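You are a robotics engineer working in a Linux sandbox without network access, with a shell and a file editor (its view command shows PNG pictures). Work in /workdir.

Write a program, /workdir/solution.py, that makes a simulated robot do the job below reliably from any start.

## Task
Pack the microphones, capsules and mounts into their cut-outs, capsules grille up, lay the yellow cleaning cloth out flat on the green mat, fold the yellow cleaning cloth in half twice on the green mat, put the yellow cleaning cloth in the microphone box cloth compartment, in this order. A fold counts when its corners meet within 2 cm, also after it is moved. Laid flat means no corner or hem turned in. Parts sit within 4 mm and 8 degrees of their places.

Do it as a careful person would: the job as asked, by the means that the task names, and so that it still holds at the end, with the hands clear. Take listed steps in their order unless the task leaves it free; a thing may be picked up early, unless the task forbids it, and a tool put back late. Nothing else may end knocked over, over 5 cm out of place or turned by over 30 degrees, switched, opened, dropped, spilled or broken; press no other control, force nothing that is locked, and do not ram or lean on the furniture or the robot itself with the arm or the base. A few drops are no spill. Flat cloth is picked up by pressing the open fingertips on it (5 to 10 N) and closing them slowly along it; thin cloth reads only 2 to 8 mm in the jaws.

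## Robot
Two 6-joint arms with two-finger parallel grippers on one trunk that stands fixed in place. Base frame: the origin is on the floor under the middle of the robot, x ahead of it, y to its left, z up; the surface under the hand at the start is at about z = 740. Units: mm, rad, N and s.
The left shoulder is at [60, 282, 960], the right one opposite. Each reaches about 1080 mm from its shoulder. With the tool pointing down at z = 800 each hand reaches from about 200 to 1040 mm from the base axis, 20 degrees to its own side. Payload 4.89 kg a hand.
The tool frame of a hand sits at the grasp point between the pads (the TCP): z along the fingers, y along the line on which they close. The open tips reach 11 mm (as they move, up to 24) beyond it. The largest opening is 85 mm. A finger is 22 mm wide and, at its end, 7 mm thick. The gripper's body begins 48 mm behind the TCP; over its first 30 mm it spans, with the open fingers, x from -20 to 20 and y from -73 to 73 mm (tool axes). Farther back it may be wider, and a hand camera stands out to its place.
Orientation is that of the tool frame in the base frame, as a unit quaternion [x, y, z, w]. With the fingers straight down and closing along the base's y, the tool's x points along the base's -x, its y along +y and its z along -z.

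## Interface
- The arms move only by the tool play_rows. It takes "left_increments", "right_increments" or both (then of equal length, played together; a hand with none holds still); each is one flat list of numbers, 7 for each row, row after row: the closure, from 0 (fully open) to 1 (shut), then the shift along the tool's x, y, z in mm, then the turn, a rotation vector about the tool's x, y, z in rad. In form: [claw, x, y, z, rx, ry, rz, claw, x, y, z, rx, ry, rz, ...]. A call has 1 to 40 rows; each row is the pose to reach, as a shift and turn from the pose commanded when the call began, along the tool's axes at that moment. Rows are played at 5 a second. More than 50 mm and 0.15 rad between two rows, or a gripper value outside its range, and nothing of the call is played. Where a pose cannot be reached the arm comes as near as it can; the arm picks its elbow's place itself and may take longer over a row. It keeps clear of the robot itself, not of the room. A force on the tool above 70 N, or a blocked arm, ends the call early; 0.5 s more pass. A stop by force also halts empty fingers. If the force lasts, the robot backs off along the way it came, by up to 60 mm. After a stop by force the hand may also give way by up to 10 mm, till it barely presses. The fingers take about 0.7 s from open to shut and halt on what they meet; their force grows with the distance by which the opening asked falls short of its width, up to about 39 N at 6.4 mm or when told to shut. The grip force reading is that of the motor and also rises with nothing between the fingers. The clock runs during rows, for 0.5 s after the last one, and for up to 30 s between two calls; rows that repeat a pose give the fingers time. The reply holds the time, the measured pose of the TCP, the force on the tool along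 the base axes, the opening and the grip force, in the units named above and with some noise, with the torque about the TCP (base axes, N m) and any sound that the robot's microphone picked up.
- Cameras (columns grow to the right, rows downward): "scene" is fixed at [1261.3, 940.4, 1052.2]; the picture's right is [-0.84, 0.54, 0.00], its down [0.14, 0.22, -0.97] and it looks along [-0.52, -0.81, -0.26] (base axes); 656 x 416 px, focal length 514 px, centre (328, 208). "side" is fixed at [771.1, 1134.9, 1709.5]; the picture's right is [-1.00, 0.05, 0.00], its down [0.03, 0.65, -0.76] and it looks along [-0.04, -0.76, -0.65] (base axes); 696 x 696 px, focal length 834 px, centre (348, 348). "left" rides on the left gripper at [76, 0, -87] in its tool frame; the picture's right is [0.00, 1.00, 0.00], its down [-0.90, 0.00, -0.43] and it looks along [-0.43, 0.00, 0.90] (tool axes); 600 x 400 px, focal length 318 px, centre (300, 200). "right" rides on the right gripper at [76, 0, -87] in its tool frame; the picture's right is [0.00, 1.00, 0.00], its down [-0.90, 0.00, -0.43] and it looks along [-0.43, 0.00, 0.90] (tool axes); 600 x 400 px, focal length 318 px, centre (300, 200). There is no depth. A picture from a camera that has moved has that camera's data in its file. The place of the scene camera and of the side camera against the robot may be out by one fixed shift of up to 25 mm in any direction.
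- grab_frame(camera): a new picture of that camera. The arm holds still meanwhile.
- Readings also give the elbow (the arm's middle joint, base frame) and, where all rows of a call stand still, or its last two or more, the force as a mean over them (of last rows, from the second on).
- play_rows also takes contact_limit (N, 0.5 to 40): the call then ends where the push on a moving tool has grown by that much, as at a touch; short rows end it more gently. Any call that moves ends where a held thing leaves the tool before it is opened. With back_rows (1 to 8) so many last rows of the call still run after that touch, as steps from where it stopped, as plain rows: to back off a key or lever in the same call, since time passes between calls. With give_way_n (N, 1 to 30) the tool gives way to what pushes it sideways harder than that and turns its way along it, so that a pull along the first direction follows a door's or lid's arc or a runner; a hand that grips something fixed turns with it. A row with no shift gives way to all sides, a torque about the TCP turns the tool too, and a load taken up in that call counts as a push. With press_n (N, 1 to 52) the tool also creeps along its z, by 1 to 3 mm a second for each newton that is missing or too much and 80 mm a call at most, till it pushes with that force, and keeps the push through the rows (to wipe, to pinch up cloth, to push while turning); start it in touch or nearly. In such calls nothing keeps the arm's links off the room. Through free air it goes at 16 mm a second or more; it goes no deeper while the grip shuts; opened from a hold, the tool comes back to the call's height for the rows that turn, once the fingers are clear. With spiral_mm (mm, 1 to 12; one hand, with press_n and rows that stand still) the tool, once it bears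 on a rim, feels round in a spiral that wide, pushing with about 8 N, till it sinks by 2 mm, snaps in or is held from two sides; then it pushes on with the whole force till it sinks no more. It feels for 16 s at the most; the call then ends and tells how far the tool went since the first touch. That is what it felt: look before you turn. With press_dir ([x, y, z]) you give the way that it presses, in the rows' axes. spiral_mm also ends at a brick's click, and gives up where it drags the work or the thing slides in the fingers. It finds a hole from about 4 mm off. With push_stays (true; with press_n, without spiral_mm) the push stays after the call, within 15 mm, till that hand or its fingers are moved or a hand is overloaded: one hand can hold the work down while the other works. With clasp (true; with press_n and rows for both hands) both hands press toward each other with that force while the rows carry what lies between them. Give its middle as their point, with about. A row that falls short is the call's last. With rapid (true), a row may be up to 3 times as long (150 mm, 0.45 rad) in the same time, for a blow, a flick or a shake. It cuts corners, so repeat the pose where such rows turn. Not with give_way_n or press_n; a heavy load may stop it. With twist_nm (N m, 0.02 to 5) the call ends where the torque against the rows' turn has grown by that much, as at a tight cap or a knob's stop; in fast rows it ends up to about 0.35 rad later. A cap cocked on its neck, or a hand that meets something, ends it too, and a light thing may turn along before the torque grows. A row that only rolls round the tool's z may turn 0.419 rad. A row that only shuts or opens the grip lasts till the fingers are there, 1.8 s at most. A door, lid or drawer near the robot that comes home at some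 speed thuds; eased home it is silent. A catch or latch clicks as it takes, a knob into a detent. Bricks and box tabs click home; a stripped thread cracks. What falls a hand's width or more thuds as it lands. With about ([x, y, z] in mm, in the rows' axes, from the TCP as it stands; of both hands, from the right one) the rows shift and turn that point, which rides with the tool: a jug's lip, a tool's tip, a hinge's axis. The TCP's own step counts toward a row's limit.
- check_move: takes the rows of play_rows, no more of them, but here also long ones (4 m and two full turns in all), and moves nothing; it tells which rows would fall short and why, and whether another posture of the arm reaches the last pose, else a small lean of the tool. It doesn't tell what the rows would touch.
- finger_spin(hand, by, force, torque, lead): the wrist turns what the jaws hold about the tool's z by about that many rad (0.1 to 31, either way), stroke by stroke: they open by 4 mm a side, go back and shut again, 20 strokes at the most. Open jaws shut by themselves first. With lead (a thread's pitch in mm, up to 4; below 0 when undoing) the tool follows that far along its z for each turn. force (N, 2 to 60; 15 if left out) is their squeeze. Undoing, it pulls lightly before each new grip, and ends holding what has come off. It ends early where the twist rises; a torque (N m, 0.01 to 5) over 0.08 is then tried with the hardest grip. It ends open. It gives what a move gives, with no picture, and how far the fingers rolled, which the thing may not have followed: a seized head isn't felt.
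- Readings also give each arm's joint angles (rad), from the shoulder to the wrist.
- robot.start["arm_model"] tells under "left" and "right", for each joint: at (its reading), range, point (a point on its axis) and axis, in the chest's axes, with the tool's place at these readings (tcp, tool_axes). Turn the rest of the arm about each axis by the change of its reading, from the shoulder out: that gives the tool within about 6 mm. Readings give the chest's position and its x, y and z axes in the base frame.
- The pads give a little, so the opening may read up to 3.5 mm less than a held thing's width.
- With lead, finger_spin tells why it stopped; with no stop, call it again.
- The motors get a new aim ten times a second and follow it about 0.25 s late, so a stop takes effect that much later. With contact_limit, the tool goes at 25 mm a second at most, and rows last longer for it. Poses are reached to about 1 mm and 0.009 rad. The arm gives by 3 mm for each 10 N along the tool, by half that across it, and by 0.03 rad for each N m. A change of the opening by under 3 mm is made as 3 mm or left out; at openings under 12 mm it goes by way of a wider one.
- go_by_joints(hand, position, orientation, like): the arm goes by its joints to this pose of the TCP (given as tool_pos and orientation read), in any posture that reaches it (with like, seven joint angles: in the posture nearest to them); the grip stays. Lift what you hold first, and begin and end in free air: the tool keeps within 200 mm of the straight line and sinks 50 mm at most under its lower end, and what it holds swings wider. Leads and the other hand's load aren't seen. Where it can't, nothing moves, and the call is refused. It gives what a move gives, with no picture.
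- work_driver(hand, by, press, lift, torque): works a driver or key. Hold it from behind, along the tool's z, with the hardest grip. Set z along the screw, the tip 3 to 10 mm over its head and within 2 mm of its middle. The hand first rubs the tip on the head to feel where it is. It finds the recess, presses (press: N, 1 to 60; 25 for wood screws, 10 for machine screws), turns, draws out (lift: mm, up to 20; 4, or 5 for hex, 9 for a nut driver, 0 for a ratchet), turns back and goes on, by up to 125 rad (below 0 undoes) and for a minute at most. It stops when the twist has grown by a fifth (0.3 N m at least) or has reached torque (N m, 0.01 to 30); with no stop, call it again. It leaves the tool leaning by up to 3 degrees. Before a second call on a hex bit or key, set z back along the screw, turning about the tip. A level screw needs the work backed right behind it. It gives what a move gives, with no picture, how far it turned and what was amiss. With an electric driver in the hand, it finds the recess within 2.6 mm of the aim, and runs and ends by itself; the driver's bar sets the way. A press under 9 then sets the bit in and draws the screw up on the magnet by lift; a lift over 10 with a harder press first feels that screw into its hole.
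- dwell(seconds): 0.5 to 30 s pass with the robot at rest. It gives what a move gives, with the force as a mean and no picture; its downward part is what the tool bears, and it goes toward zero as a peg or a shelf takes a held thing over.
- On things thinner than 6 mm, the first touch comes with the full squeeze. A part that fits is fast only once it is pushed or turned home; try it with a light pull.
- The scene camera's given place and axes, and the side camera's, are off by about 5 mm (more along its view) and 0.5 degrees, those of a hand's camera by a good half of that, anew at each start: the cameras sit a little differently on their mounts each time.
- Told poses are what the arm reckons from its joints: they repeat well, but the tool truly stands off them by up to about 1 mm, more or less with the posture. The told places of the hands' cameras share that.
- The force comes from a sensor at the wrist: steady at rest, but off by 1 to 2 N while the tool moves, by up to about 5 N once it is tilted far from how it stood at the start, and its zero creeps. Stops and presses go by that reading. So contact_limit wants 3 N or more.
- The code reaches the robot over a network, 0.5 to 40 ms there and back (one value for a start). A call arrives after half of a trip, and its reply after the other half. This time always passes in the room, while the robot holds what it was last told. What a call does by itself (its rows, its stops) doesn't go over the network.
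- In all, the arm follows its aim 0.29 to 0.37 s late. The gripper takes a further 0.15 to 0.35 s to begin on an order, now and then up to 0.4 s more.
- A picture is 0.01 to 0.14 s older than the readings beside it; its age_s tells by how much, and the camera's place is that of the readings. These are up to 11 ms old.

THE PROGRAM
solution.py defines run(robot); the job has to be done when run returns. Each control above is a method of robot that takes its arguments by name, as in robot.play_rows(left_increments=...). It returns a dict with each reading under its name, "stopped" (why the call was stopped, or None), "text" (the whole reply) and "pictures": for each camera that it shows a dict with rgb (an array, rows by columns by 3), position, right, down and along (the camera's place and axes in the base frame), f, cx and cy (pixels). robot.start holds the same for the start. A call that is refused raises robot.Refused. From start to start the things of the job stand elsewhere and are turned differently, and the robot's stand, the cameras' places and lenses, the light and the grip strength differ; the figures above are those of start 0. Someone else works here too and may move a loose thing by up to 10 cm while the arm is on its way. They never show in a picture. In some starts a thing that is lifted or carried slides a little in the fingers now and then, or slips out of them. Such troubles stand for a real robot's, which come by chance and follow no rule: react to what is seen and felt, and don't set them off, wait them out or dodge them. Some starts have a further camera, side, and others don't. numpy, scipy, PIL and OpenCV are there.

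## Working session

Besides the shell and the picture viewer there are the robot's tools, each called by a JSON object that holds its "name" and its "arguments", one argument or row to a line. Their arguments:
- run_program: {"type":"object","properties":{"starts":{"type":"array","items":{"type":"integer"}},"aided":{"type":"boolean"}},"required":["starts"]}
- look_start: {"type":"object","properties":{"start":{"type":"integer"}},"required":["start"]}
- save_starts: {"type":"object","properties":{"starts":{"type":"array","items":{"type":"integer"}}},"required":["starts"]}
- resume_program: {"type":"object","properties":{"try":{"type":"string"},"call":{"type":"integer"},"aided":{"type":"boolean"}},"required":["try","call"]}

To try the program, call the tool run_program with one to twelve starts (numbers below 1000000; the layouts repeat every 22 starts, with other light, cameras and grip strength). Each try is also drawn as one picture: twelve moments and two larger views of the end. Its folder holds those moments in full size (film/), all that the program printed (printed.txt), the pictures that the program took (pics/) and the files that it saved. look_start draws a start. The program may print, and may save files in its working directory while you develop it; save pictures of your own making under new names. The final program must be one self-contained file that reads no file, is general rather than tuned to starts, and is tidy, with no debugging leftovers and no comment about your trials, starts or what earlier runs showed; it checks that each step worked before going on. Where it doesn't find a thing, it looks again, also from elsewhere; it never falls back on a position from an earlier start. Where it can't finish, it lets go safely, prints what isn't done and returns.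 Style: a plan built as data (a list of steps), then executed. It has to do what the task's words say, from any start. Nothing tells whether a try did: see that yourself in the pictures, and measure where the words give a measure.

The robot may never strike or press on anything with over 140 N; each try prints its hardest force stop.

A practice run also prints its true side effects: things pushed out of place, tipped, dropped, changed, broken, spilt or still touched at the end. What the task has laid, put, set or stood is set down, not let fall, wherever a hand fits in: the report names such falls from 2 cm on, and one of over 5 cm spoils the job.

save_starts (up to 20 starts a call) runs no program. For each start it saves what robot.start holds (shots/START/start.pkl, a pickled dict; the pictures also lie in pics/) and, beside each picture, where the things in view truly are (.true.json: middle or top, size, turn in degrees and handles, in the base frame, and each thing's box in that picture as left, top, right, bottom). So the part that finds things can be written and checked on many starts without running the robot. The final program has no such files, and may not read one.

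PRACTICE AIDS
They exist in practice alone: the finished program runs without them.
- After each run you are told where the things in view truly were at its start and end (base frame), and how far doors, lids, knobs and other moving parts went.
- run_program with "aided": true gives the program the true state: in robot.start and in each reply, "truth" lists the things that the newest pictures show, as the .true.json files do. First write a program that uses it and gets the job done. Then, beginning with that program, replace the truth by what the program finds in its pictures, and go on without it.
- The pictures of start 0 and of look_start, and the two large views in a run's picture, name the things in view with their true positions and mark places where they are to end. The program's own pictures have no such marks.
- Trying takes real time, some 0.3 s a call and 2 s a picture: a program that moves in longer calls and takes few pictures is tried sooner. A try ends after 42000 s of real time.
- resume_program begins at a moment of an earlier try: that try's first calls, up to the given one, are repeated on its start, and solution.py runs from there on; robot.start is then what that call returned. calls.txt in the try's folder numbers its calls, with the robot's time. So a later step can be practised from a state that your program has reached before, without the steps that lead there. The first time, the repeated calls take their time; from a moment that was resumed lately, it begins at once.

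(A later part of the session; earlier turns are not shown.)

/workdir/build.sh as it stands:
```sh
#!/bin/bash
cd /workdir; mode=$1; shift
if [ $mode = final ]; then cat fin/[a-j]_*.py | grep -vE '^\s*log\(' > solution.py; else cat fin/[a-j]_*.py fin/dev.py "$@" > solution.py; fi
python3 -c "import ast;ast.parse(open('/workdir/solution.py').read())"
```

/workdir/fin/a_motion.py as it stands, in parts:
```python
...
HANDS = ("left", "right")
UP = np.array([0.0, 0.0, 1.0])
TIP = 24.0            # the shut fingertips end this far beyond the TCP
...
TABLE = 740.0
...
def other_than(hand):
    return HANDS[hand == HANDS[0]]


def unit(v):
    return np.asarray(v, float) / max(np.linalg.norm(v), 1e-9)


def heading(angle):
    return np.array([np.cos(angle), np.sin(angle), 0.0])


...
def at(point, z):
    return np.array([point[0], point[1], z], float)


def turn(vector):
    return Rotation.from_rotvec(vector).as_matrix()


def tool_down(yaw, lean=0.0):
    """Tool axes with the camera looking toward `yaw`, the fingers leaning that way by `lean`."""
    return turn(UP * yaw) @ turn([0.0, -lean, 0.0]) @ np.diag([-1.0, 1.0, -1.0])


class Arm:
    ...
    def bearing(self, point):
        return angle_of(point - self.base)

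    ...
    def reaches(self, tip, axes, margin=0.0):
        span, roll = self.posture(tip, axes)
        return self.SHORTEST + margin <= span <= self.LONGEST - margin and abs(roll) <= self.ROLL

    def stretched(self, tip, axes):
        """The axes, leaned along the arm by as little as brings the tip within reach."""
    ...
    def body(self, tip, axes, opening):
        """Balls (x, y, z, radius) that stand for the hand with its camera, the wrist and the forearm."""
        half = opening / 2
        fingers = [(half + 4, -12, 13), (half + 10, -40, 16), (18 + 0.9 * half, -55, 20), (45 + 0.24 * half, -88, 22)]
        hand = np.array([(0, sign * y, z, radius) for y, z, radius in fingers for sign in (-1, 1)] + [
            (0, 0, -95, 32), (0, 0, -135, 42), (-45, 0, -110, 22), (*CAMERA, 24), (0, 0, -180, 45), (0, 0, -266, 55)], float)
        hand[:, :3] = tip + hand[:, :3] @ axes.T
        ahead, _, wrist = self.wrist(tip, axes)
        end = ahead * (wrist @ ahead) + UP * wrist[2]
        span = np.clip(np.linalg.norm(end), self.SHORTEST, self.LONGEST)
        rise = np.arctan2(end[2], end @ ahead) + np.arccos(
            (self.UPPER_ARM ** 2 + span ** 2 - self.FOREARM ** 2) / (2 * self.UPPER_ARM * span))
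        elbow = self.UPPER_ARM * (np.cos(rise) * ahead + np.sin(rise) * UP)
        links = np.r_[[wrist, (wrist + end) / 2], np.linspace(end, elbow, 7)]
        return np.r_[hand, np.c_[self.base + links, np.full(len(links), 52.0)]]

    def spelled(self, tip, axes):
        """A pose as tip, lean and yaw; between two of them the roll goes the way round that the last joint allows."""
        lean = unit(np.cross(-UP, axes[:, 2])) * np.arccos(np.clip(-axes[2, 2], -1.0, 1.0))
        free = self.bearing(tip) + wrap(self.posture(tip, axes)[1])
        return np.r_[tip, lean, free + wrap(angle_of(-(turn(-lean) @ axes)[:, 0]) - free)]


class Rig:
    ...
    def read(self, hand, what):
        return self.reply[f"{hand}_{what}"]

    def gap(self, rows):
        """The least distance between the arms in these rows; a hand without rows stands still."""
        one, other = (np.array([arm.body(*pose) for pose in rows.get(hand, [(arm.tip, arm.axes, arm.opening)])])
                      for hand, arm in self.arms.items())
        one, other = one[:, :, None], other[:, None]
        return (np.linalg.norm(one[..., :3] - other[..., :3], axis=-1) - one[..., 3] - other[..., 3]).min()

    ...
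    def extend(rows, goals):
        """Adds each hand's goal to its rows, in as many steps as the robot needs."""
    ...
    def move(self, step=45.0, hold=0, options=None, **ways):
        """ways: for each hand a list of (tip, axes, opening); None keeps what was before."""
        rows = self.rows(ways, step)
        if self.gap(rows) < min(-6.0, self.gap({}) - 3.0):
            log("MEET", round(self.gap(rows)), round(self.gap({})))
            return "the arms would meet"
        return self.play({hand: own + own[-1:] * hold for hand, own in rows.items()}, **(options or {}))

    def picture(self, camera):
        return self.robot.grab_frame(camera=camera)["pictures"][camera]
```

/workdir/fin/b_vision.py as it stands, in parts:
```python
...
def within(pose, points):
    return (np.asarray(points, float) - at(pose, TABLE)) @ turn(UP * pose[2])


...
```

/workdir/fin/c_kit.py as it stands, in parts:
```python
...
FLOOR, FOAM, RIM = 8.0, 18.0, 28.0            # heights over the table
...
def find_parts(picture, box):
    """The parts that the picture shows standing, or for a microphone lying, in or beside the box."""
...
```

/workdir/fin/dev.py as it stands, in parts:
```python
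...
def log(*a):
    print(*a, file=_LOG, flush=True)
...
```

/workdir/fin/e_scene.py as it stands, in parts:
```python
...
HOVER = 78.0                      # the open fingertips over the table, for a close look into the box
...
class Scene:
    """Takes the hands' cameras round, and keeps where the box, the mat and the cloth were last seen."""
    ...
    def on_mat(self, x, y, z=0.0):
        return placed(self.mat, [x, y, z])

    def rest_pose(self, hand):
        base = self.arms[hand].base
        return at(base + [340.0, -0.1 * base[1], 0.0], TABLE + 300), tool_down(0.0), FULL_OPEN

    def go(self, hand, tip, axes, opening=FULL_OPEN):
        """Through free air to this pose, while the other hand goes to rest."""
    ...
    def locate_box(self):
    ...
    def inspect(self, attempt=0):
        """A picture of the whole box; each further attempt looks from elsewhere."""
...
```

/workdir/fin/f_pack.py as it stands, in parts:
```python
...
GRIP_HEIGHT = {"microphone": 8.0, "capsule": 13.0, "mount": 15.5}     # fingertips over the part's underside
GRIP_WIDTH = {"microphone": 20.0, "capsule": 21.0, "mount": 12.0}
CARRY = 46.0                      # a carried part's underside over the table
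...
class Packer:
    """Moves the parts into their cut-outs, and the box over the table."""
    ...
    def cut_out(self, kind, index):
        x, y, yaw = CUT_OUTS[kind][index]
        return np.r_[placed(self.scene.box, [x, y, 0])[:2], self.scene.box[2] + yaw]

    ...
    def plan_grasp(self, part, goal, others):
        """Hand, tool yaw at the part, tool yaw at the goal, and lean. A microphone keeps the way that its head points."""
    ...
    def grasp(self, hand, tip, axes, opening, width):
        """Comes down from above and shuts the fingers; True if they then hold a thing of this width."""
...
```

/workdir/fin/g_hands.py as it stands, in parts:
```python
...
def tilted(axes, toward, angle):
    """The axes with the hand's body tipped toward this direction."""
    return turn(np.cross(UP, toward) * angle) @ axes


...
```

View /workdir/v/a.jpg

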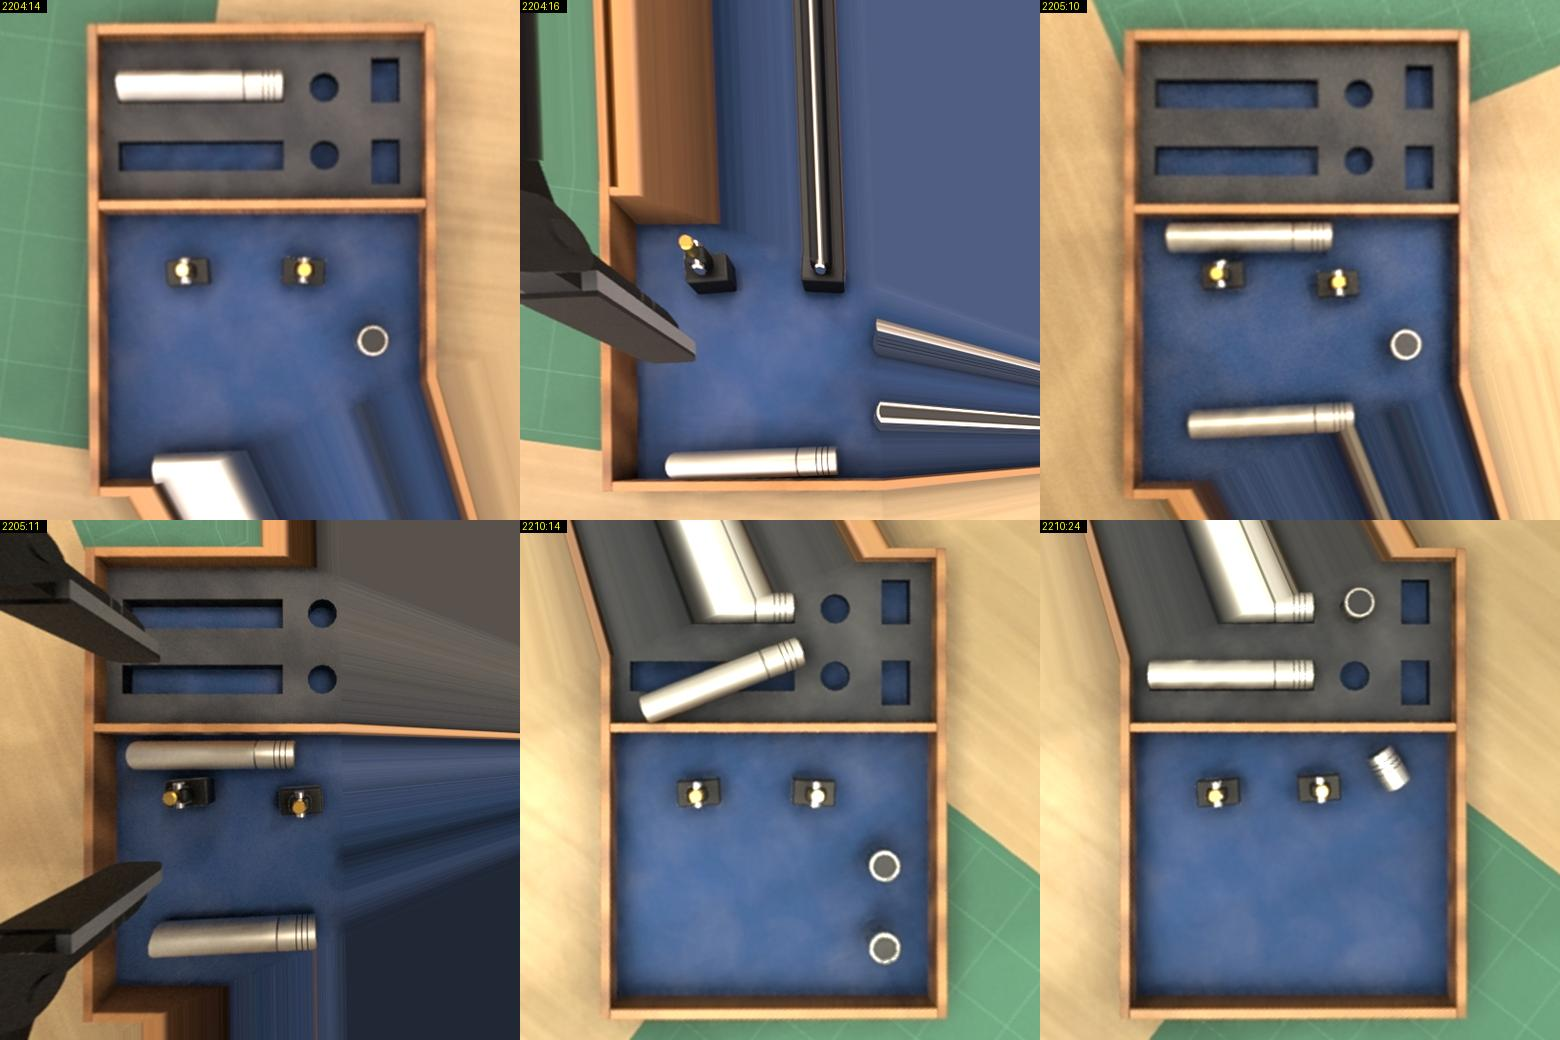

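```bash
cd /workdir
cp -r fin old/fin_ctx12
python3 - <<'E'
s=open('fin/a_motion.py').read()
s=s.replace('''        links = np.r_[[wrist, (wrist + end) / 2], np.linspace(end, elbow, 7)]
''','''        inward = np.cross(ahead, UP) * self.offset
        links = np.r_[[wrist, (wrist + end) / 2], np.linspace(end, elbow, 7), [elbow + inward / 2], inward + np.linspace(elbow, 0 * elbow, 7)]
''')
open('fin/a_motion.py','w').write(s)
E
cat > y3.py <<'E'
def collide(sc,rng,N):
    rig=sc.rig; out=[]; mat=np.array([845.,rng.choice([279.,350.]),np.radians(-45)]); sc.mat=mat
    sc.go('left',*sc.rest_pose('left'))
    tries=0
    while len(out)<N and tries<4000:
        tries+=1; z=rng.choice([5,60,200,330]); x=rng.uniform(-260,120); y=rng.uniform(-190,-100); w=rng.uniform(100,280); a=rng.normal(0,.5)+np.pi/2
        o=rng.choice([0.,32.,60.])
        P={'right':sc.on_mat(x,y,z),'left':sc.on_mat(x+w*np.cos(a),y+w*np.sin(a),z)}
        ways={}; both=np.r_[rng.normal(0,60,2),0]+heading(mat[2])*-40
        for h,arm in sc.arms.items():
            yaw=arm.bearing(P[h])+rng.uniform(-2.2,2.2); lean=rng.normal(0,.15); tilt=rng.choice([0,0,.5])*rng.normal()
            ax=tilted(tool_down(yaw,lean),heading(yaw+np.pi/2),tilt)
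            e=P[h]+both+unit(P[other_than(h)]-P[h])*rng.uniform(0,50)
            ways[h]=[(P[h],ax,o),(e,turn(UP*rng.normal(0,.2))@ax,o)]
        first=rig.rows({h:w[:1] for h,w in ways.items()},45.)
        if not all(sc.arms[h].reaches(*r[-1][:2]) for h,r in first.items()) or rig.gap({h:r[-1:] for h,r in first.items()})<25 or rig.gap(first)<25: continue
        keep=np.linspace(0,len(first['left'])-1,9).round().astype(int)[1:]
        rows={h:[first[h][i] for i in keep] for h in HANDS}
        for h,arm in sc.arms.items():
            s,e=(arm.spelled(*p[:2]) for p in ways[h])
            for u in np.linspace(0,1,31)[1:]:
                m=s+u*(e-s); rows[h].append((m[:3],arm.stretched(m[:3],turn(m[3:6])@tool_down(m[6])),o))
        if not all(sc.arms[h].reaches(*r[:2]) for h in HANDS for r in rows[h]) or rig.gap(rows)>-5: continue
        inc={}
        for h,arm in sc.arms.items():
            flat=[]
            for tip,axes,op in rows[h]:
                flat.append(1-op/85); flat.extend(arm.axes.T@(tip-arm.tip-TIP*(axes[:,2]-arm.axes[:,2]))); flat.extend(Rotation.from_matrix(arm.axes.T@axes).as_rotvec())
            inc[h+'_increments']=[float(v) for v in flat]
        try: r=rig.robot.r.check_move(**inc); t=r['text']
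        except Exception as e: t='EXC '+repr(e)
        out.append((rows,t))
    pickle.dump(out,open('collide.pkl','wb'))
def main(robot):
    sc=Scene(robot); pk=Packer(sc); rig=sc.rig; rng=np.random.default_rng(int(robot.start['left_tool_pos'][0]*10))
    collide(sc,rng,40)
    sc.locate_box()
    kinds=['microphone','capsule','mount','capsule','mount','microphone']
    for n,kind in enumerate(kinds):
      try:
        parts=find_parts(sc.inspect(n%2),sc.box)
        own=[p for p in parts if p.kind==kind and p.level==FLOOR and within(sc.box,at(p.pose,0))[1]>-30]
        if not own: continue
        part=own[0]; others=[p for p in parts if p is not part]; goal=pk.cut_out(kind,n//3)
        hand,yaw,last,lean=pk.plan_grasp(part,goal,others); arm=sc.arms[hand]
        sc.go(hand,at(part.pose,TABLE+HOVER),tool_down(yaw,lean))
        tip=at(part.pose,TABLE+FLOOR+GRIP_HEIGHT[kind]+11*abs(np.sin(lean)))
        if not pk.grasp(hand,tip,tool_down(yaw,lean),GRIP_WIDTH[kind]+12,GRIP_WIDTH[kind]): continue
        z=TABLE+CARRY+GRIP_HEIGHT[kind]; u=rng.uniform(.1,1); over=at(goal,z); top=at(tip,z); spot=top+u*(over-top); d=unit(over-top)
        ax=tool_down(yaw+u*(last-yaw),lean+rng.choice([0,1])*rng.normal(0,.25))
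        rig.move(step=22,**{hand:[(top,),(spot-d*20,ax),(spot,None,34.),(spot+d*22,),(spot+d*22+UP*20,)]})
        rig.move(hold=4,**{hand:[(at(arm.tip,TABLE+HOVER),)]})
        log('DROPPED',kind); sc.inspect(0)
        T=[t for t in robot.truth if ('pencil' if kind=='microphone' else kind) in t['name']]
        t=min(T,key=lambda t:np.linalg.norm(np.array(t['centre'][:2])-spot[:2])); c=np.array(t['centre'],float)
        log('AT',t,within(sc.box,c))
        yaw=arm.bearing(c); sc.go(hand,at(c,TABLE+HOVER),tool_down(yaw)); sc.picture(hand)
      except Halt as e: log('HALT',e)
E
./build.sh dev y3.py
```

```text
(no output)
```

{"name": "run_program", "arguments": {
  "starts": [2223,2225,2226,2228,2230,2231,2233,2235,2238,2239],
  "aided": true
}}

```text
start 2223: the program ran to its end; ended at 151 s after 107 calls; force stops 0; side effects: none; picture: runs/041_start2223/film.png
truly, at the start (base frame, mm): microphone box middle [725.0, 58.0, 754.0], turned -124.0 degrees; pencil microphone middle [788.0, 46.0, 758.0], turned -30.0 degrees; microphone capsule middle [730.0, -39.0, 762.0], turned 56.0 degrees; swivel mount middle [762.0, 100.0, 764.0], turned -38.0 degrees; pencil microphone middle [830.0, 9.0, 758.0], turned -37.0 degrees; microphone capsule middle [778.0, -71.0, 762.0], turned 56.0 degrees; swivel mount middle [715.0, 29.0, 764.0], turned -31.0 degrees; yellow cleaning cloth middle [1033.0, 603.0, 757.0], its own corners [[1017.0, 489.0, 741.0], [1040.0, 585.0, 740.0], [1072.0, 719.0, 743.0], [953.0, 560.0, 742.0]], 29% lying open; green mat top [845.0, 350.0, 740.0], turned -135.0 degrees; microphone box cloth compartment top [777.0, 23.0, 748.0], turned -124.0 degrees; blue jack lead middle [543.0, -189.0, 743.0]; red jack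 lead middle [592.0, -140.0, 743.0]; blue jack plug middle [612.0, -284.0, 747.0], turned -135.0 degrees; blue jack plug middle [637.0, -258.0, 747.0], turned -135.0 degrees; red jack plug middle [661.0, -234.0, 747.0], turned -135.0 degrees; red jack plug middle [687.0, -209.0, 747.0], turned -135.0 degrees
truly, at the end (base frame, mm): microphone box middle [725.0, 58.0, 754.0], turned -124.0 degrees; pencil microphone middle [765.0, 75.0, 758.0], turned -30.0 degrees; microphone capsule middle [633.0, 65.0, 768.0], turned -96.0 degrees; swivel mount middle [794.0, 85.0, 764.0], turned -30.0 degrees; pencil microphone middle [823.0, 22.0, 759.0], turned 145.0 degrees; microphone capsule middle [778.0, -71.0, 762.0], turned 56.0 degrees; swivel mount middle [606.0, 18.0, 766.0], turned -77.0 degrees; yellow cleaning cloth middle [1033.0, 603.0, 757.0], its own corners [[1017.0, 489.0, 741.0], [1040.0, 585.0, 740.0], [1072.0, 719.0, 743.0], [953.0, 560.0, 742.0]], 29% lying open; green mat top [845.0, 350.0, 740.0], turned -135.0 degrees; microphone box cloth compartment top [777.0, 23.0, 748.0], turned -124.0 degrees; red jack lead middle [592.0, -140.0, 743.0]; red jack plug middle [687.0, -209.0, 747.0], turned -135.0 degrees; red jack plug middle [661.0, -234.0, 747.0], turned -135.0 degrees; blue jack lead middle [543.0, -189.0, 743.0]; blue jack plug middle [637.0, -258.0, 747.0], turned -135.0 degrees; blue jack plug middle [612.0, -284.0, 747.0], turned -135.0 degrees

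start 2225: the program ran to its end; ended at 181 s after 107 calls; force stops 0; side effects: none; picture: runs/041_start2225/film.png
truly, at the start (base frame, mm): microphone box middle [755.0, 47.0, 754.0], turned -127.0 degrees; pencil microphone middle [818.0, 31.0, 758.0], turned -33.0 degrees; microphone capsule middle [754.0, -51.0, 762.0], turned 53.0 degrees; swivel mount middle [794.0, 86.0, 764.0], turned -41.0 degrees; pencil microphone middle [857.0, -8.0, 758.0], turned -40.0 degrees; microphone capsule middle [801.0, -85.0, 762.0], turned 53.0 degrees; swivel mount middle [743.0, 18.0, 764.0], turned -34.0 degrees; yellow cleaning cloth middle [1059.0, 530.0, 758.0], its own corners [[1027.0, 411.0, 742.0], [1051.0, 503.0, 741.0], [1094.0, 639.0, 742.0], [991.0, 487.0, 741.0]], 28% lying open; green mat top [845.0, 350.0, 740.0], turned -135.0 degrees; microphone box cloth compartment top [805.0, 9.0, 748.0], turned -127.0 degrees; blue jack lead middle [543.0, -189.0, 743.0]; blue jack plug middle [612.0, -284.0, 747.0], turned -135.0 degrees; blue jack plug middle [637.0, -258.0, 747.0], turned -135.0 degrees; red jack plug middle [661.0, -234.0, 747.0], turned -135.0 degrees; red jack lead middle [592.0, -140.0, 743.0]; red jack plug middle [687.0, -209.0, 747.0], turned -135.0 degrees
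truly, at the end (base frame, mm): microphone box middle [755.0, 47.0, 754.0], turned -127.0 degrees; pencil microphone middle [776.0, 63.0, 759.0], turned -33.0 degrees; microphone capsule middle [693.0, -40.0, 759.0], turned 52.0 degrees; swivel mount middle [764.0, 105.0, 764.0], turned -37.0 degrees; pencil microphone middle [715.0, 127.0, 764.0], turned 57.0 degrees; microphone capsule middle [801.0, -85.0, 762.0], turned 53.0 degrees; swivel mount middle [653.0, 24.0, 774.0], turned 50.0 degrees; yellow cleaning cloth middle [1059.0, 530.0, 758.0], its own corners [[1027.0, 411.0, 742.0], [1051.0, 503.0, 741.0], [1094.0, 639.0, 742.0], [991.0, 487.0, 741.0]], 28% lying open; green mat top [845.0, 350.0, 740.0], turned -135.0 degrees; microphone box cloth compartment top [805.0, 9.0, 748.0], turned -127.0 degrees; red jack lead middle [592.0, -140.0, 743.0]; red jack plug middle [687.0, -209.0, 747.0], turned -135.0 degrees; red jack plug middle [661.0, -234.0, 747.0], turned -135.0 degrees; blue jack lead middle [543.0, -189.0, 743.0]; blue jack plug middle [637.0, -258.0, 747.0], turned -135.0 degrees; blue jack plug middle [612.0, -284.0, 747.0], turned -135.0 degrees

start 2226: the program ran to its end; ended at 174 s after 107 calls; force stops 0; side effects: none; picture: runs/041_start2226/film.png
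truly, at the start (base frame, mm): microphone box middle [677.0, 77.0, 754.0], turned -143.0 degrees; pencil microphone middle [733.0, 44.0, 758.0], turned -49.0 degrees; microphone capsule middle [649.0, -16.0, 762.0], turned 37.0 degrees; swivel mount middle [725.0, 104.0, 764.0], turned -57.0 degrees; pencil microphone middle [760.0, -4.0, 758.0], turned -56.0 degrees; microphone capsule middle [684.0, -62.0, 762.0], turned 37.0 degrees; swivel mount middle [657.0, 53.0, 764.0], turned -50.0 degrees; yellow cleaning cloth middle [1053.0, 503.0, 759.0], its own corners [[1036.0, 389.0, 741.0], [1058.0, 484.0, 741.0], [1103.0, 602.0, 743.0], [964.0, 476.0, 742.0]], 29% lying open; green mat top [845.0, 279.0, 740.0], turned -135.0 degrees; microphone box cloth compartment top [714.0, 27.0, 748.0], turned -143.0 degrees; red jack plug middle [687.0, -279.0, 747.0], turned -135.0 degrees; red jack plug middle [661.0, -305.0, 747.0], turned -135.0 degrees; blue jack plug middle [637.0, -329.0, 747.0], turned -135.0 degrees; blue jack plug middle [612.0, -354.0, 747.0], turned -135.0 degrees; red jack lead middle [592.0, -211.0, 743.0]; blue jack lead middle [543.0, -260.0, 743.0]
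truly, at the end (base frame, mm): microphone box middle [677.0, 77.0, 754.0], turned -143.0 degrees; pencil microphone middle [713.0, 94.0, 770.0], turned 155.0 degrees; microphone capsule middle [606.0, 105.0, 772.0], turned 20.0 degrees; swivel mount middle [737.0, 102.0, 764.0], turned -64.0 degrees; pencil microphone middle [691.0, 119.0, 758.0], turned -53.0 degrees; microphone capsule middle [684.0, -62.0, 762.0], turned 37.0 degrees; swivel mount middle [626.0, 17.0, 760.0], turned -72.0 degrees; yellow cleaning cloth middle [1053.0, 503.0, 759.0], its own corners [[1036.0, 389.0, 741.0], [1058.0, 484.0, 741.0], [1103.0, 602.0, 743.0], [964.0, 476.0, 742.0]], 29% lying open; green mat top [845.0, 279.0, 740.0], turned -135.0 degrees; microphone box cloth compartment top [714.0, 27.0, 748.0], turned -143.0 degrees; red jack lead middle [592.0, -211.0, 743.0]; blue jack lead middle [543.0, -260.0, 743.0]; blue jack plug middle [612.0, -354.0, 747.0], turned -135.0 degrees; red jack plug middle [687.0, -279.0, 747.0], turned -135.0 degrees; blue jack plug middle [637.0, -329.0, 747.0], turned -135.0 degrees; red jack plug middle [661.0, -305.0, 747.0], turned -135.0 degrees

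start 2228: the program ran to its end; ended at 166 s after 117 calls; force stops 0; side effects: none; picture: runs/041_start2228/film.png
truly, at the start (base frame, mm): microphone box middle [678.0, 146.0, 754.0], turned 35.0 degrees; pencil microphone middle [623.0, 181.0, 758.0], turned 129.0 degrees; microphone capsule middle [708.0, 239.0, 762.0], turned -145.0 degrees; swivel mount middle [629.0, 121.0, 764.0], turned 121.0 degrees; pencil microphone middle [597.0, 230.0, 758.0], turned 122.0 degrees; microphone capsule middle [675.0, 286.0, 762.0], turned -145.0 degrees; swivel mount middle [698.0, 170.0, 764.0], turned 128.0 degrees; yellow cleaning cloth middle [1039.0, 563.0, 760.0], its own corners [[1040.0, 452.0, 741.0], [1042.0, 546.0, 740.0], [1043.0, 694.0, 743.0], [998.0, 482.0, 766.0]], 27% lying open; green mat top [845.0, 279.0, 740.0], turned -135.0 degrees; microphone box cloth compartment top [642.0, 198.0, 748.0], turned 35.0 degrees; red jack plug middle [661.0, -305.0, 747.0], turned -135.0 degrees; red jack plug middle [687.0, -279.0, 747.0], turned -135.0 degrees; blue jack plug middle [637.0, -329.0, 747.0], turned -135.0 degrees; blue jack plug middle [612.0, -354.0, 747.0], turned -135.0 degrees; red jack lead middle [592.0, -211.0, 743.0]; blue jack lead middle [543.0, -260.0, 743.0]
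truly, at the end (base frame, mm): microphone box middle [678.0, 146.0, 754.0], turned 35.0 degrees; pencil microphone middle [692.0, 19.0, 768.0], turned -89.0 degrees; microphone capsule middle [747.0, 197.0, 759.0], turned 163.0 degrees; swivel mount middle [644.0, 110.0, 764.0], turned 128.0 degrees; pencil microphone middle [647.0, 138.0, 758.0], turned 129.0 degrees; microphone capsule middle [716.0, 77.0, 762.0], turned 179.0 degrees; swivel mount middle [706.0, 161.0, 764.0], turned 130.0 degrees; yellow cleaning cloth middle [1039.0, 563.0, 760.0], its own corners [[1040.0, 452.0, 741.0], [1042.0, 546.0, 740.0], [1043.0, 694.0, 743.0], [998.0, 482.0, 766.0]], 27% lying open; green mat top [845.0, 279.0, 740.0], turned -135.0 degrees; microphone box cloth compartment top [642.0, 197.0, 748.0], turned 35.0 degrees; red jack lead middle [592.0, -211.0, 743.0]; red jack plug middle [687.0, -279.0, 747.0], turned -135.0 degrees; blue jack lead middle [543.0, -260.0, 743.0]; red jack plug middle [661.0, -305.0, 747.0], turned -135.0 degrees; blue jack plug middle [637.0, -329.0, 747.0], turned -135.0 degrees; blue jack plug middle [612.0, -354.0, 747.0], turned -135.0 degrees

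start 2230: the program ran to its end; ended at 189 s after 112 calls; force stops 0; side effects: none; picture: runs/041_start2230/film.png
truly, at the start (base frame, mm): microphone box middle [722.0, -9.0, 754.0], turned -123.0 degrees; pencil microphone middle [786.0, -21.0, 758.0], turned -30.0 degrees; microphone capsule middle [727.0, -106.0, 762.0], turned 57.0 degrees; swivel mount middle [759.0, 32.0, 764.0], turned -37.0 degrees; pencil microphone middle [828.0, -57.0, 758.0], turned -37.0 degrees; microphone capsule middle [776.0, -138.0, 762.0], turned 57.0 degrees; swivel mount middle [712.0, -38.0, 764.0], turned -30.0 degrees; yellow cleaning cloth middle [1037.0, 539.0, 757.0], its own corners [[1006.0, 424.0, 741.0], [1044.0, 520.0, 740.0], [1068.0, 660.0, 746.0], [960.0, 510.0, 741.0]], 29% lying open; green mat top [845.0, 279.0, 740.0], turned -135.0 degrees; microphone box cloth compartment top [774.0, -44.0, 748.0], turned -123.0 degrees; blue jack plug middle [612.0, -354.0, 747.0], turned -135.0 degrees; blue jack plug middle [637.0, -329.0, 747.0], turned -135.0 degrees; red jack plug middle [661.0, -305.0, 747.0], turned -135.0 degrees; red jack plug middle [687.0, -279.0, 747.0], turned -135.0 degrees; blue jack lead middle [543.0, -260.0, 743.0]; red jack lead middle [592.0, -211.0, 743.0]
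truly, at the end (base frame, mm): microphone box middle [722.0, -9.0, 754.0], turned -123.0 degrees; pencil microphone middle [787.0, -22.0, 758.0], turned -29.0 degrees; microphone capsule middle [639.0, -30.0, 772.0], turned 31.0 degrees; swivel mount middle [732.0, 50.0, 764.0], turned -46.0 degrees; pencil microphone middle [758.0, 0.0, 759.0], turned -30.0 degrees; microphone capsule middle [776.0, -138.0, 762.0], turned 57.0 degrees; swivel mount middle [637.0, -8.0, 774.0], turned 83.0 degrees; yellow cleaning cloth middle [1037.0, 539.0, 757.0], its own corners [[1006.0, 424.0, 741.0], [1044.0, 520.0, 740.0], [1068.0, 660.0, 746.0], [960.0, 510.0, 741.0]], 29% lying open; green mat top [845.0, 279.0, 740.0], turned -135.0 degrees; microphone box cloth compartment top [774.0, -44.0, 748.0], turned -123.0 degrees; red jack lead middle [592.0, -211.0, 743.0]; red jack plug middle [687.0, -279.0, 747.0], turned -135.0 degrees; red jack plug middle [661.0, -305.0, 747.0], turned -135.0 degrees; blue jack lead middle [543.0, -260.0, 743.0]; blue jack plug middle [637.0, -329.0, 747.0], turned -135.0 degrees; blue jack plug middle [612.0, -354.0, 747.0], turned -135.0 degrees

start 2231: the program ran to its end; ended at 188 s after 127 calls; force stops 0; side effects: none; picture: runs/041_start2231/film.png
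truly, at the start (base frame, mm): microphone box middle [711.0, 95.0, 754.0], turned -84.0 degrees; pencil microphone middle [768.0, 126.0, 758.0], turned 10.0 degrees; microphone capsule middle [778.0, 24.0, 762.0], turned 96.0 degrees; swivel mount middle [713.0, 150.0, 764.0], turned 2.0 degrees; pencil microphone middle [824.0, 125.0, 758.0], turned 3.0 degrees; microphone capsule middle [835.0, 30.0, 762.0], turned 96.0 degrees; swivel mount middle [723.0, 66.0, 764.0], turned 9.0 degrees; yellow cleaning cloth middle [1052.0, 570.0, 757.0], its own corners [[1026.0, 457.0, 741.0], [1041.0, 556.0, 741.0], [1074.0, 698.0, 743.0], [984.0, 510.0, 741.0]], 28% lying open; green mat top [845.0, 350.0, 740.0], turned -135.0 degrees; microphone box cloth compartment top [774.0, 102.0, 748.0], turned -84.0 degrees; blue jack lead middle [543.0, -189.0, 743.0]; red jack lead middle [592.0, -140.0, 743.0]; blue jack plug middle [637.0, -258.0, 747.0], turned -135.0 degrees; blue jack plug middle [612.0, -284.0, 747.0], turned -135.0 degrees; red jack plug middle [661.0, -234.0, 747.0], turned -135.0 degrees; red jack plug middle [687.0, -209.0, 747.0], turned -135.0 degrees
truly, at the end (base frame, mm): microphone box middle [711.0, 95.0, 754.0], turned -84.0 degrees; pencil microphone middle [768.0, 126.0, 759.0], turned 10.0 degrees; microphone capsule middle [655.0, -2.0, 764.0], turned -50.0 degrees; swivel mount middle [620.0, 23.0, 774.0], turned -170.0 degrees; pencil microphone middle [621.0, 123.0, 769.0], turned 34.0 degrees; microphone capsule middle [713.0, 30.0, 759.0], turned 90.0 degrees; swivel mount middle [639.0, 40.0, 770.0], turned -174.0 degrees; yellow cleaning cloth middle [1052.0, 570.0, 757.0], its own corners [[1026.0, 457.0, 741.0], [1041.0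, 556.0, 741.0], [1074.0, 698.0, 743.0], [984.0, 510.0, 741.0]], 28% lying open; green mat top [845.0, 350.0, 740.0], turned -135.0 degrees; microphone box cloth compartment top [774.0, 102.0, 748.0], turned -84.0 degrees; red jack lead middle [592.0, -140.0, 743.0]; blue jack lead middle [543.0, -189.0, 743.0]; red jack plug middle [687.0, -209.0, 747.0], turned -135.0 degrees; red jack plug middle [661.0, -234.0, 747.0], turned -135.0 degrees; blue jack plug middle [637.0, -258.0, 747.0], turned -135.0 degrees; blue jack plug middle [612.0, -284.0, 747.0], turned -135.0 degrees

start 2233: the program ran to its end; ended at 170 s after 117 calls; force stops 0; side effects: none; picture: runs/041_start2233/film.png
truly, at the start (base frame, mm): microphone box middle [742.0, 89.0, 754.0], turned 92.0 degrees; pencil microphone middle [683.0, 62.0, 758.0], turned -174.0 degrees; microphone capsule middle [682.0, 165.0, 762.0], turned -88.0 degrees; swivel mount middle [736.0, 34.0, 764.0], turned 178.0 degrees; pencil microphone middle [628.0, 68.0, 758.0], turned 179.0 degrees; microphone capsule middle [624.0, 163.0, 762.0], turned -88.0 degrees; swivel mount middle [733.0, 119.0, 764.0], turned -175.0 degrees; yellow cleaning cloth middle [1020.0, 593.0, 758.0], its own corners [[1004.0, 479.0, 741.0], [1013.0, 571.0, 741.0], [1046.0, 690.0, 745.0], [975.0, 542.0, 753.0]], 24% lying open; green mat top [845.0, 350.0, 740.0], turned -135.0 degrees; microphone box cloth compartment top [679.0, 87.0, 748.0], turned 92.0 degrees; blue jack plug middle [612.0, -284.0, 747.0], turned -135.0 degrees; blue jack plug middle [637.0, -258.0, 747.0], turned -135.0 degrees; blue jack lead middle [543.0, -189.0, 743.0]; red jack plug middle [661.0, -234.0, 747.0], turned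 -135.0 degrees; red jack lead middle [592.0, -140.0, 743.0]; red jack plug middle [687.0, -209.0, 747.0], turned -135.0 degrees
truly, at the end (base frame, mm): microphone box middle [742.0, 89.0, 754.0], turned 92.0 degrees; pencil microphone middle [814.0, 53.0, 768.0], turned -162.0 degrees; microphone capsule middle [799.0, 141.0, 772.0], turned -95.0 degrees; swivel mount middle [821.0, 96.0, 770.0], turned -178.0 degrees; pencil microphone middle [602.0, 86.0, 759.0], turned 174.0 degrees; microphone capsule middle [624.0, 163.0, 762.0], turned -88.0 degrees; swivel mount middle [731.0, 156.0, 764.0], turned -76.0 degrees; yellow cleaning cloth middle [1020.0, 593.0, 758.0], its own corners [[1004.0, 479.0, 741.0], [1013.0, 571.0, 741.0], [1046.0, 690.0, 745.0], [975.0, 542.0, 753.0]], 24% lying open; green mat top [845.0, 350.0, 740.0], turned -135.0 degrees; microphone box cloth compartment top [679.0, 87.0, 748.0], turned 92.0 degrees; red jack plug middle [687.0, -209.0, 747.0], turned -135.0 degrees; red jack lead middle [592.0, -140.0, 743.0]; red jack plug middle [661.0, -234.0, 747.0], turned -135.0 degrees; purple jack lead middle [751.0, -172.0, 567.0]; patching board middle [1043.0, 53.0, 559.0], turned -135.0 degrees; blue jack plug middle [637.0, -258.0, 747.0], turned -135.0 degrees

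start 2235: the program ran to its end; ended at 211 s after 122 calls; force stops 0; side effects: none; picture: runs/041_start2235/film.png
truly, at the start (base frame, mm): microphone box middle [672.0, 49.0, 754.0], turned 48.0 degrees; pencil microphone middle [611.0, 70.0, 758.0], turned 142.0 degrees; microphone capsule middle [680.0, 146.0, 762.0], turned -132.0 degrees; swivel mount middle [630.0, 13.0, 764.0], turned 134.0 degrees; pencil microphone middle [574.0, 112.0, 758.0], turned 135.0 degrees; microphone capsule middle [637.0, 185.0, 762.0], turned -132.0 degrees; swivel mount middle [686.0, 77.0, 764.0], turned 141.0 degrees; yellow cleaning cloth middle [1011.0, 580.0, 756.0], its own corners [[988.0, 460.0, 741.0], [1006.0, 558.0, 741.0], [1023.0, 698.0, 743.0], [950.0, 531.0, 742.0]], 27% lying open; green mat top [845.0, 350.0, 740.0], turned -135.0 degrees; microphone box cloth compartment top [625.0, 91.0, 748.0], turned 48.0 degrees; blue jack plug middle [637.0, -258.0, 747.0], turned -135.0 degrees; blue jack plug middle [612.0, -284.0, 747.0], turned -135.0 degrees; red jack plug middle [661.0, -234.0, 747.0], turned -135.0 degrees; red jack plug middle [687.0, -209.0, 747.0], turned -135.0 degrees; blue jack lead middle [543.0, -189.0, 743.0]; red jack lead middle [592.0, -140.0, 743.0]
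truly, at the end (base frame, mm): microphone box middle [672.0, 49.0, 754.0], turned 48.0 degrees; pencil microphone middle [611.0, 70.0, 759.0], turned 142.0 degrees; microphone capsule middle [752.0, 122.0, 758.0], turned 50.0 degrees; swivel mount middle [672.0, 49.0, 758.0], turned -76.0 degrees; pencil microphone middle [660.0, 8.0, 773.0], turned -120.0 degrees; microphone capsule middle [704.0, 51.0, 759.0], turned -57.0 degrees; swivel mount middle [822.0, 31.0, 774.0], turned 12.0 degrees; yellow cleaning cloth middle [1011.0, 580.0, 756.0], its own corners [[988.0, 460.0, 741.0], [1006.0, 558.0, 741.0], [1023.0, 698.0, 743.0], [950.0, 531.0, 742.0]], 27% lying open; green mat top [845.0, 350.0, 740.0], turned -135.0 degrees; microphone box cloth compartment top [625.0, 91.0, 748.0], turned 48.0 degrees; red jack lead middle [592.0, -140.0, 743.0]; blue jack lead middle [543.0, -189.0, 743.0]; red jack plug middle [687.0, -209.0, 747.0], turned -135.0 degrees; red jack plug middle [661.0, -234.0, 747.0], turned -135.0 degrees; blue jack plug middle [637.0, -258.0, 747.0], turned -135.0 degrees; blue jack plug middle [612.0, -284.0, 747.0], turned -135.0 degrees

start 2238: the program ran to its end; ended at 205 s after 127 calls; force stops 0; side effects: none; picture: runs/041_start2238/film.png
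truly, at the start (base frame, mm): microphone box middle [693.0, 41.0, 754.0], turned 42.0 degrees; pencil microphone middle [634.0, 68.0, 758.0], turned 136.0 degrees; microphone capsule middle [711.0, 136.0, 762.0], turned -138.0 degrees; swivel mount middle [647.0, 10.0, 764.0], turned 128.0 degrees; pencil microphone middle [602.0, 114.0, 758.0], turned 129.0 degrees; microphone capsule middle [672.0, 179.0, 762.0], turned -138.0 degrees; swivel mount middle [709.0, 67.0, 764.0], turned 135.0 degrees; yellow cleaning cloth middle [1038.0, 513.0, 758.0], its own corners [[1013.0, 401.0, 741.0], [1032.0, 494.0, 741.0], [1055.0, 653.0, 741.0], [994.0, 442.0, 759.0]], 26% lying open; green mat top [845.0, 279.0, 740.0], turned -135.0 degrees; microphone box cloth compartment top [650.0, 87.0, 748.0], turned 42.0 degrees; blue jack plug middle [637.0, -329.0, 747.0], turned -135.0 degrees; red jack plug middle [661.0, -305.0, 747.0], turned -135.0 degrees; blue jack plug middle [612.0, -354.0, 747.0], turned -135.0 degrees; red jack plug middle [687.0, -279.0, 747.0], turned -135.0 degrees; blue jack lead middle [543.0, -260.0, 743.0]; red jack lead middle [592.0, -211.0, 743.0]
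truly, at the end (base frame, mm): microphone box middle [693.0, 41.0, 754.0], turned 42.0 degrees; pencil microphone middle [656.0, 30.0, 759.0], turned 133.0 degrees; microphone capsule middle [789.0, 19.0, 772.0], turned -141.0 degrees; swivel mount middle [769.0, 8.0, 774.0], turned -168.0 degrees; pencil microphone middle [727.0, -89.0, 769.0], turned 98.0 degrees; microphone capsule middle [792.0, -34.0, 768.0], turned -59.0 degrees; swivel mount middle [693.0, 93.0, 764.0], turned 102.0 degrees; yellow cleaning cloth middle [1038.0, 513.0, 758.0], its own corners [[1013.0, 401.0, 741.0], [1032.0, 494.0, 741.0], [1055.0, 653.0, 741.0], [994.0, 442.0, 759.0]], 26% lying open; green mat top [845.0, 279.0, 740.0], turned -135.0 degrees; microphone box cloth compartment top [650.0, 87.0, 748.0], turned 42.0 degrees; red jack lead middle [592.0, -211.0, 743.0]; red jack plug middle [687.0, -279.0, 747.0], turned -135.0 degrees; blue jack lead middle [543.0, -260.0, 743.0]; red jack plug middle [661.0, -305.0, 747.0], turned -135.0 degrees; blue jack plug middle [637.0, -329.0, 747.0], turned -135.0 degrees; blue jack plug middle [612.0, -354.0, 747.0], turned -135.0 degrees

start 2239: the program ran to its end; ended at 173 s after 127 calls; force stops 0; side effects: none; picture: runs/041_start2239/film.png
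truly, at the start (base frame, mm): microphone box middle [646.0, 187.0, 754.0], turned -50.0 degrees; pencil microphone middle [675.0, 245.0, 758.0], turned 44.0 degrees; microphone capsule middle [740.0, 165.0, 762.0], turned 130.0 degrees; swivel mount middle [616.0, 234.0, 764.0], turned 36.0 degrees; pencil microphone middle [722.0, 275.0, 758.0], turned 37.0 degrees; microphone capsule middle [785.0, 203.0, 762.0], turned 130.0 degrees; swivel mount middle [671.0, 169.0, 764.0], turned 43.0 degrees; yellow cleaning cloth middle [1027.0, 601.0, 758.0], its own corners [[1016.0, 486.0, 741.0], [1027.0, 575.0, 741.0], [1042.0, 712.0, 745.0], [973.0, 564.0, 741.0]], 27% lying open; green mat top [845.0, 279.0, 740.0], turned -135.0 degrees; microphone box cloth compartment top [694.0, 228.0, 748.0], turned -50.0 degrees; red jack lead middle [592.0, -211.0, 743.0]; blue jack lead middle [543.0, -260.0, 743.0]; red jack plug middle [661.0, -305.0, 747.0], turned -135.0 degrees; red jack plug middle [687.0, -279.0, 747.0], turned -135.0 degrees; blue jack plug middle [637.0, -329.0, 747.0], turned -135.0 degrees; blue jack plug middle [612.0, -354.0, 747.0], turned -135.0 degrees
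truly, at the end (base frame, mm): microphone box middle [646.0, 187.0, 754.0], turned -50.0 degrees; pencil microphone middle [656.0, 219.0, 759.0], turned 42.0 degrees; microphone capsule middle [716.0, 131.0, 759.0], turned 78.0 degrees; swivel mount middle [607.0, 142.0, 780.0], turned 125.0 degrees; pencil microphone middle [556.0, 171.0, 758.0], turned -140.0 degrees; microphone capsule middle [753.0, 176.0, 762.0], turned 140.0 degrees; swivel mount middle [661.0, 148.0, 764.0], turned 67.0 degrees; yellow cleaning cloth middle [1027.0, 601.0, 758.0], its own corners [[1016.0, 486.0, 741.0], [1027.0, 575.0, 741.0], [1042.0, 712.0, 745.0], [973.0, 564.0, 741.0]], 27% lying open; green mat top [845.0, 279.0, 740.0], turned -135.0 degrees; microphone box cloth compartment top [694.0, 228.0, 748.0], turned -50.0 degrees; blue jack lead middle [543.0, -260.0, 743.0]; blue jack plug middle [612.0, -354.0, 747.0], turned -135.0 degrees; blue jack plug middle [637.0, -329.0, 747.0], turned -135.0 degrees; red jack lead middle [592.0, -211.0, 743.0]; red jack plug middle [661.0, -305.0, 747.0], turned -135.0 degrees; red jack plug middle [687.0, -279.0, 747.0], turned -135.0 degrees
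```

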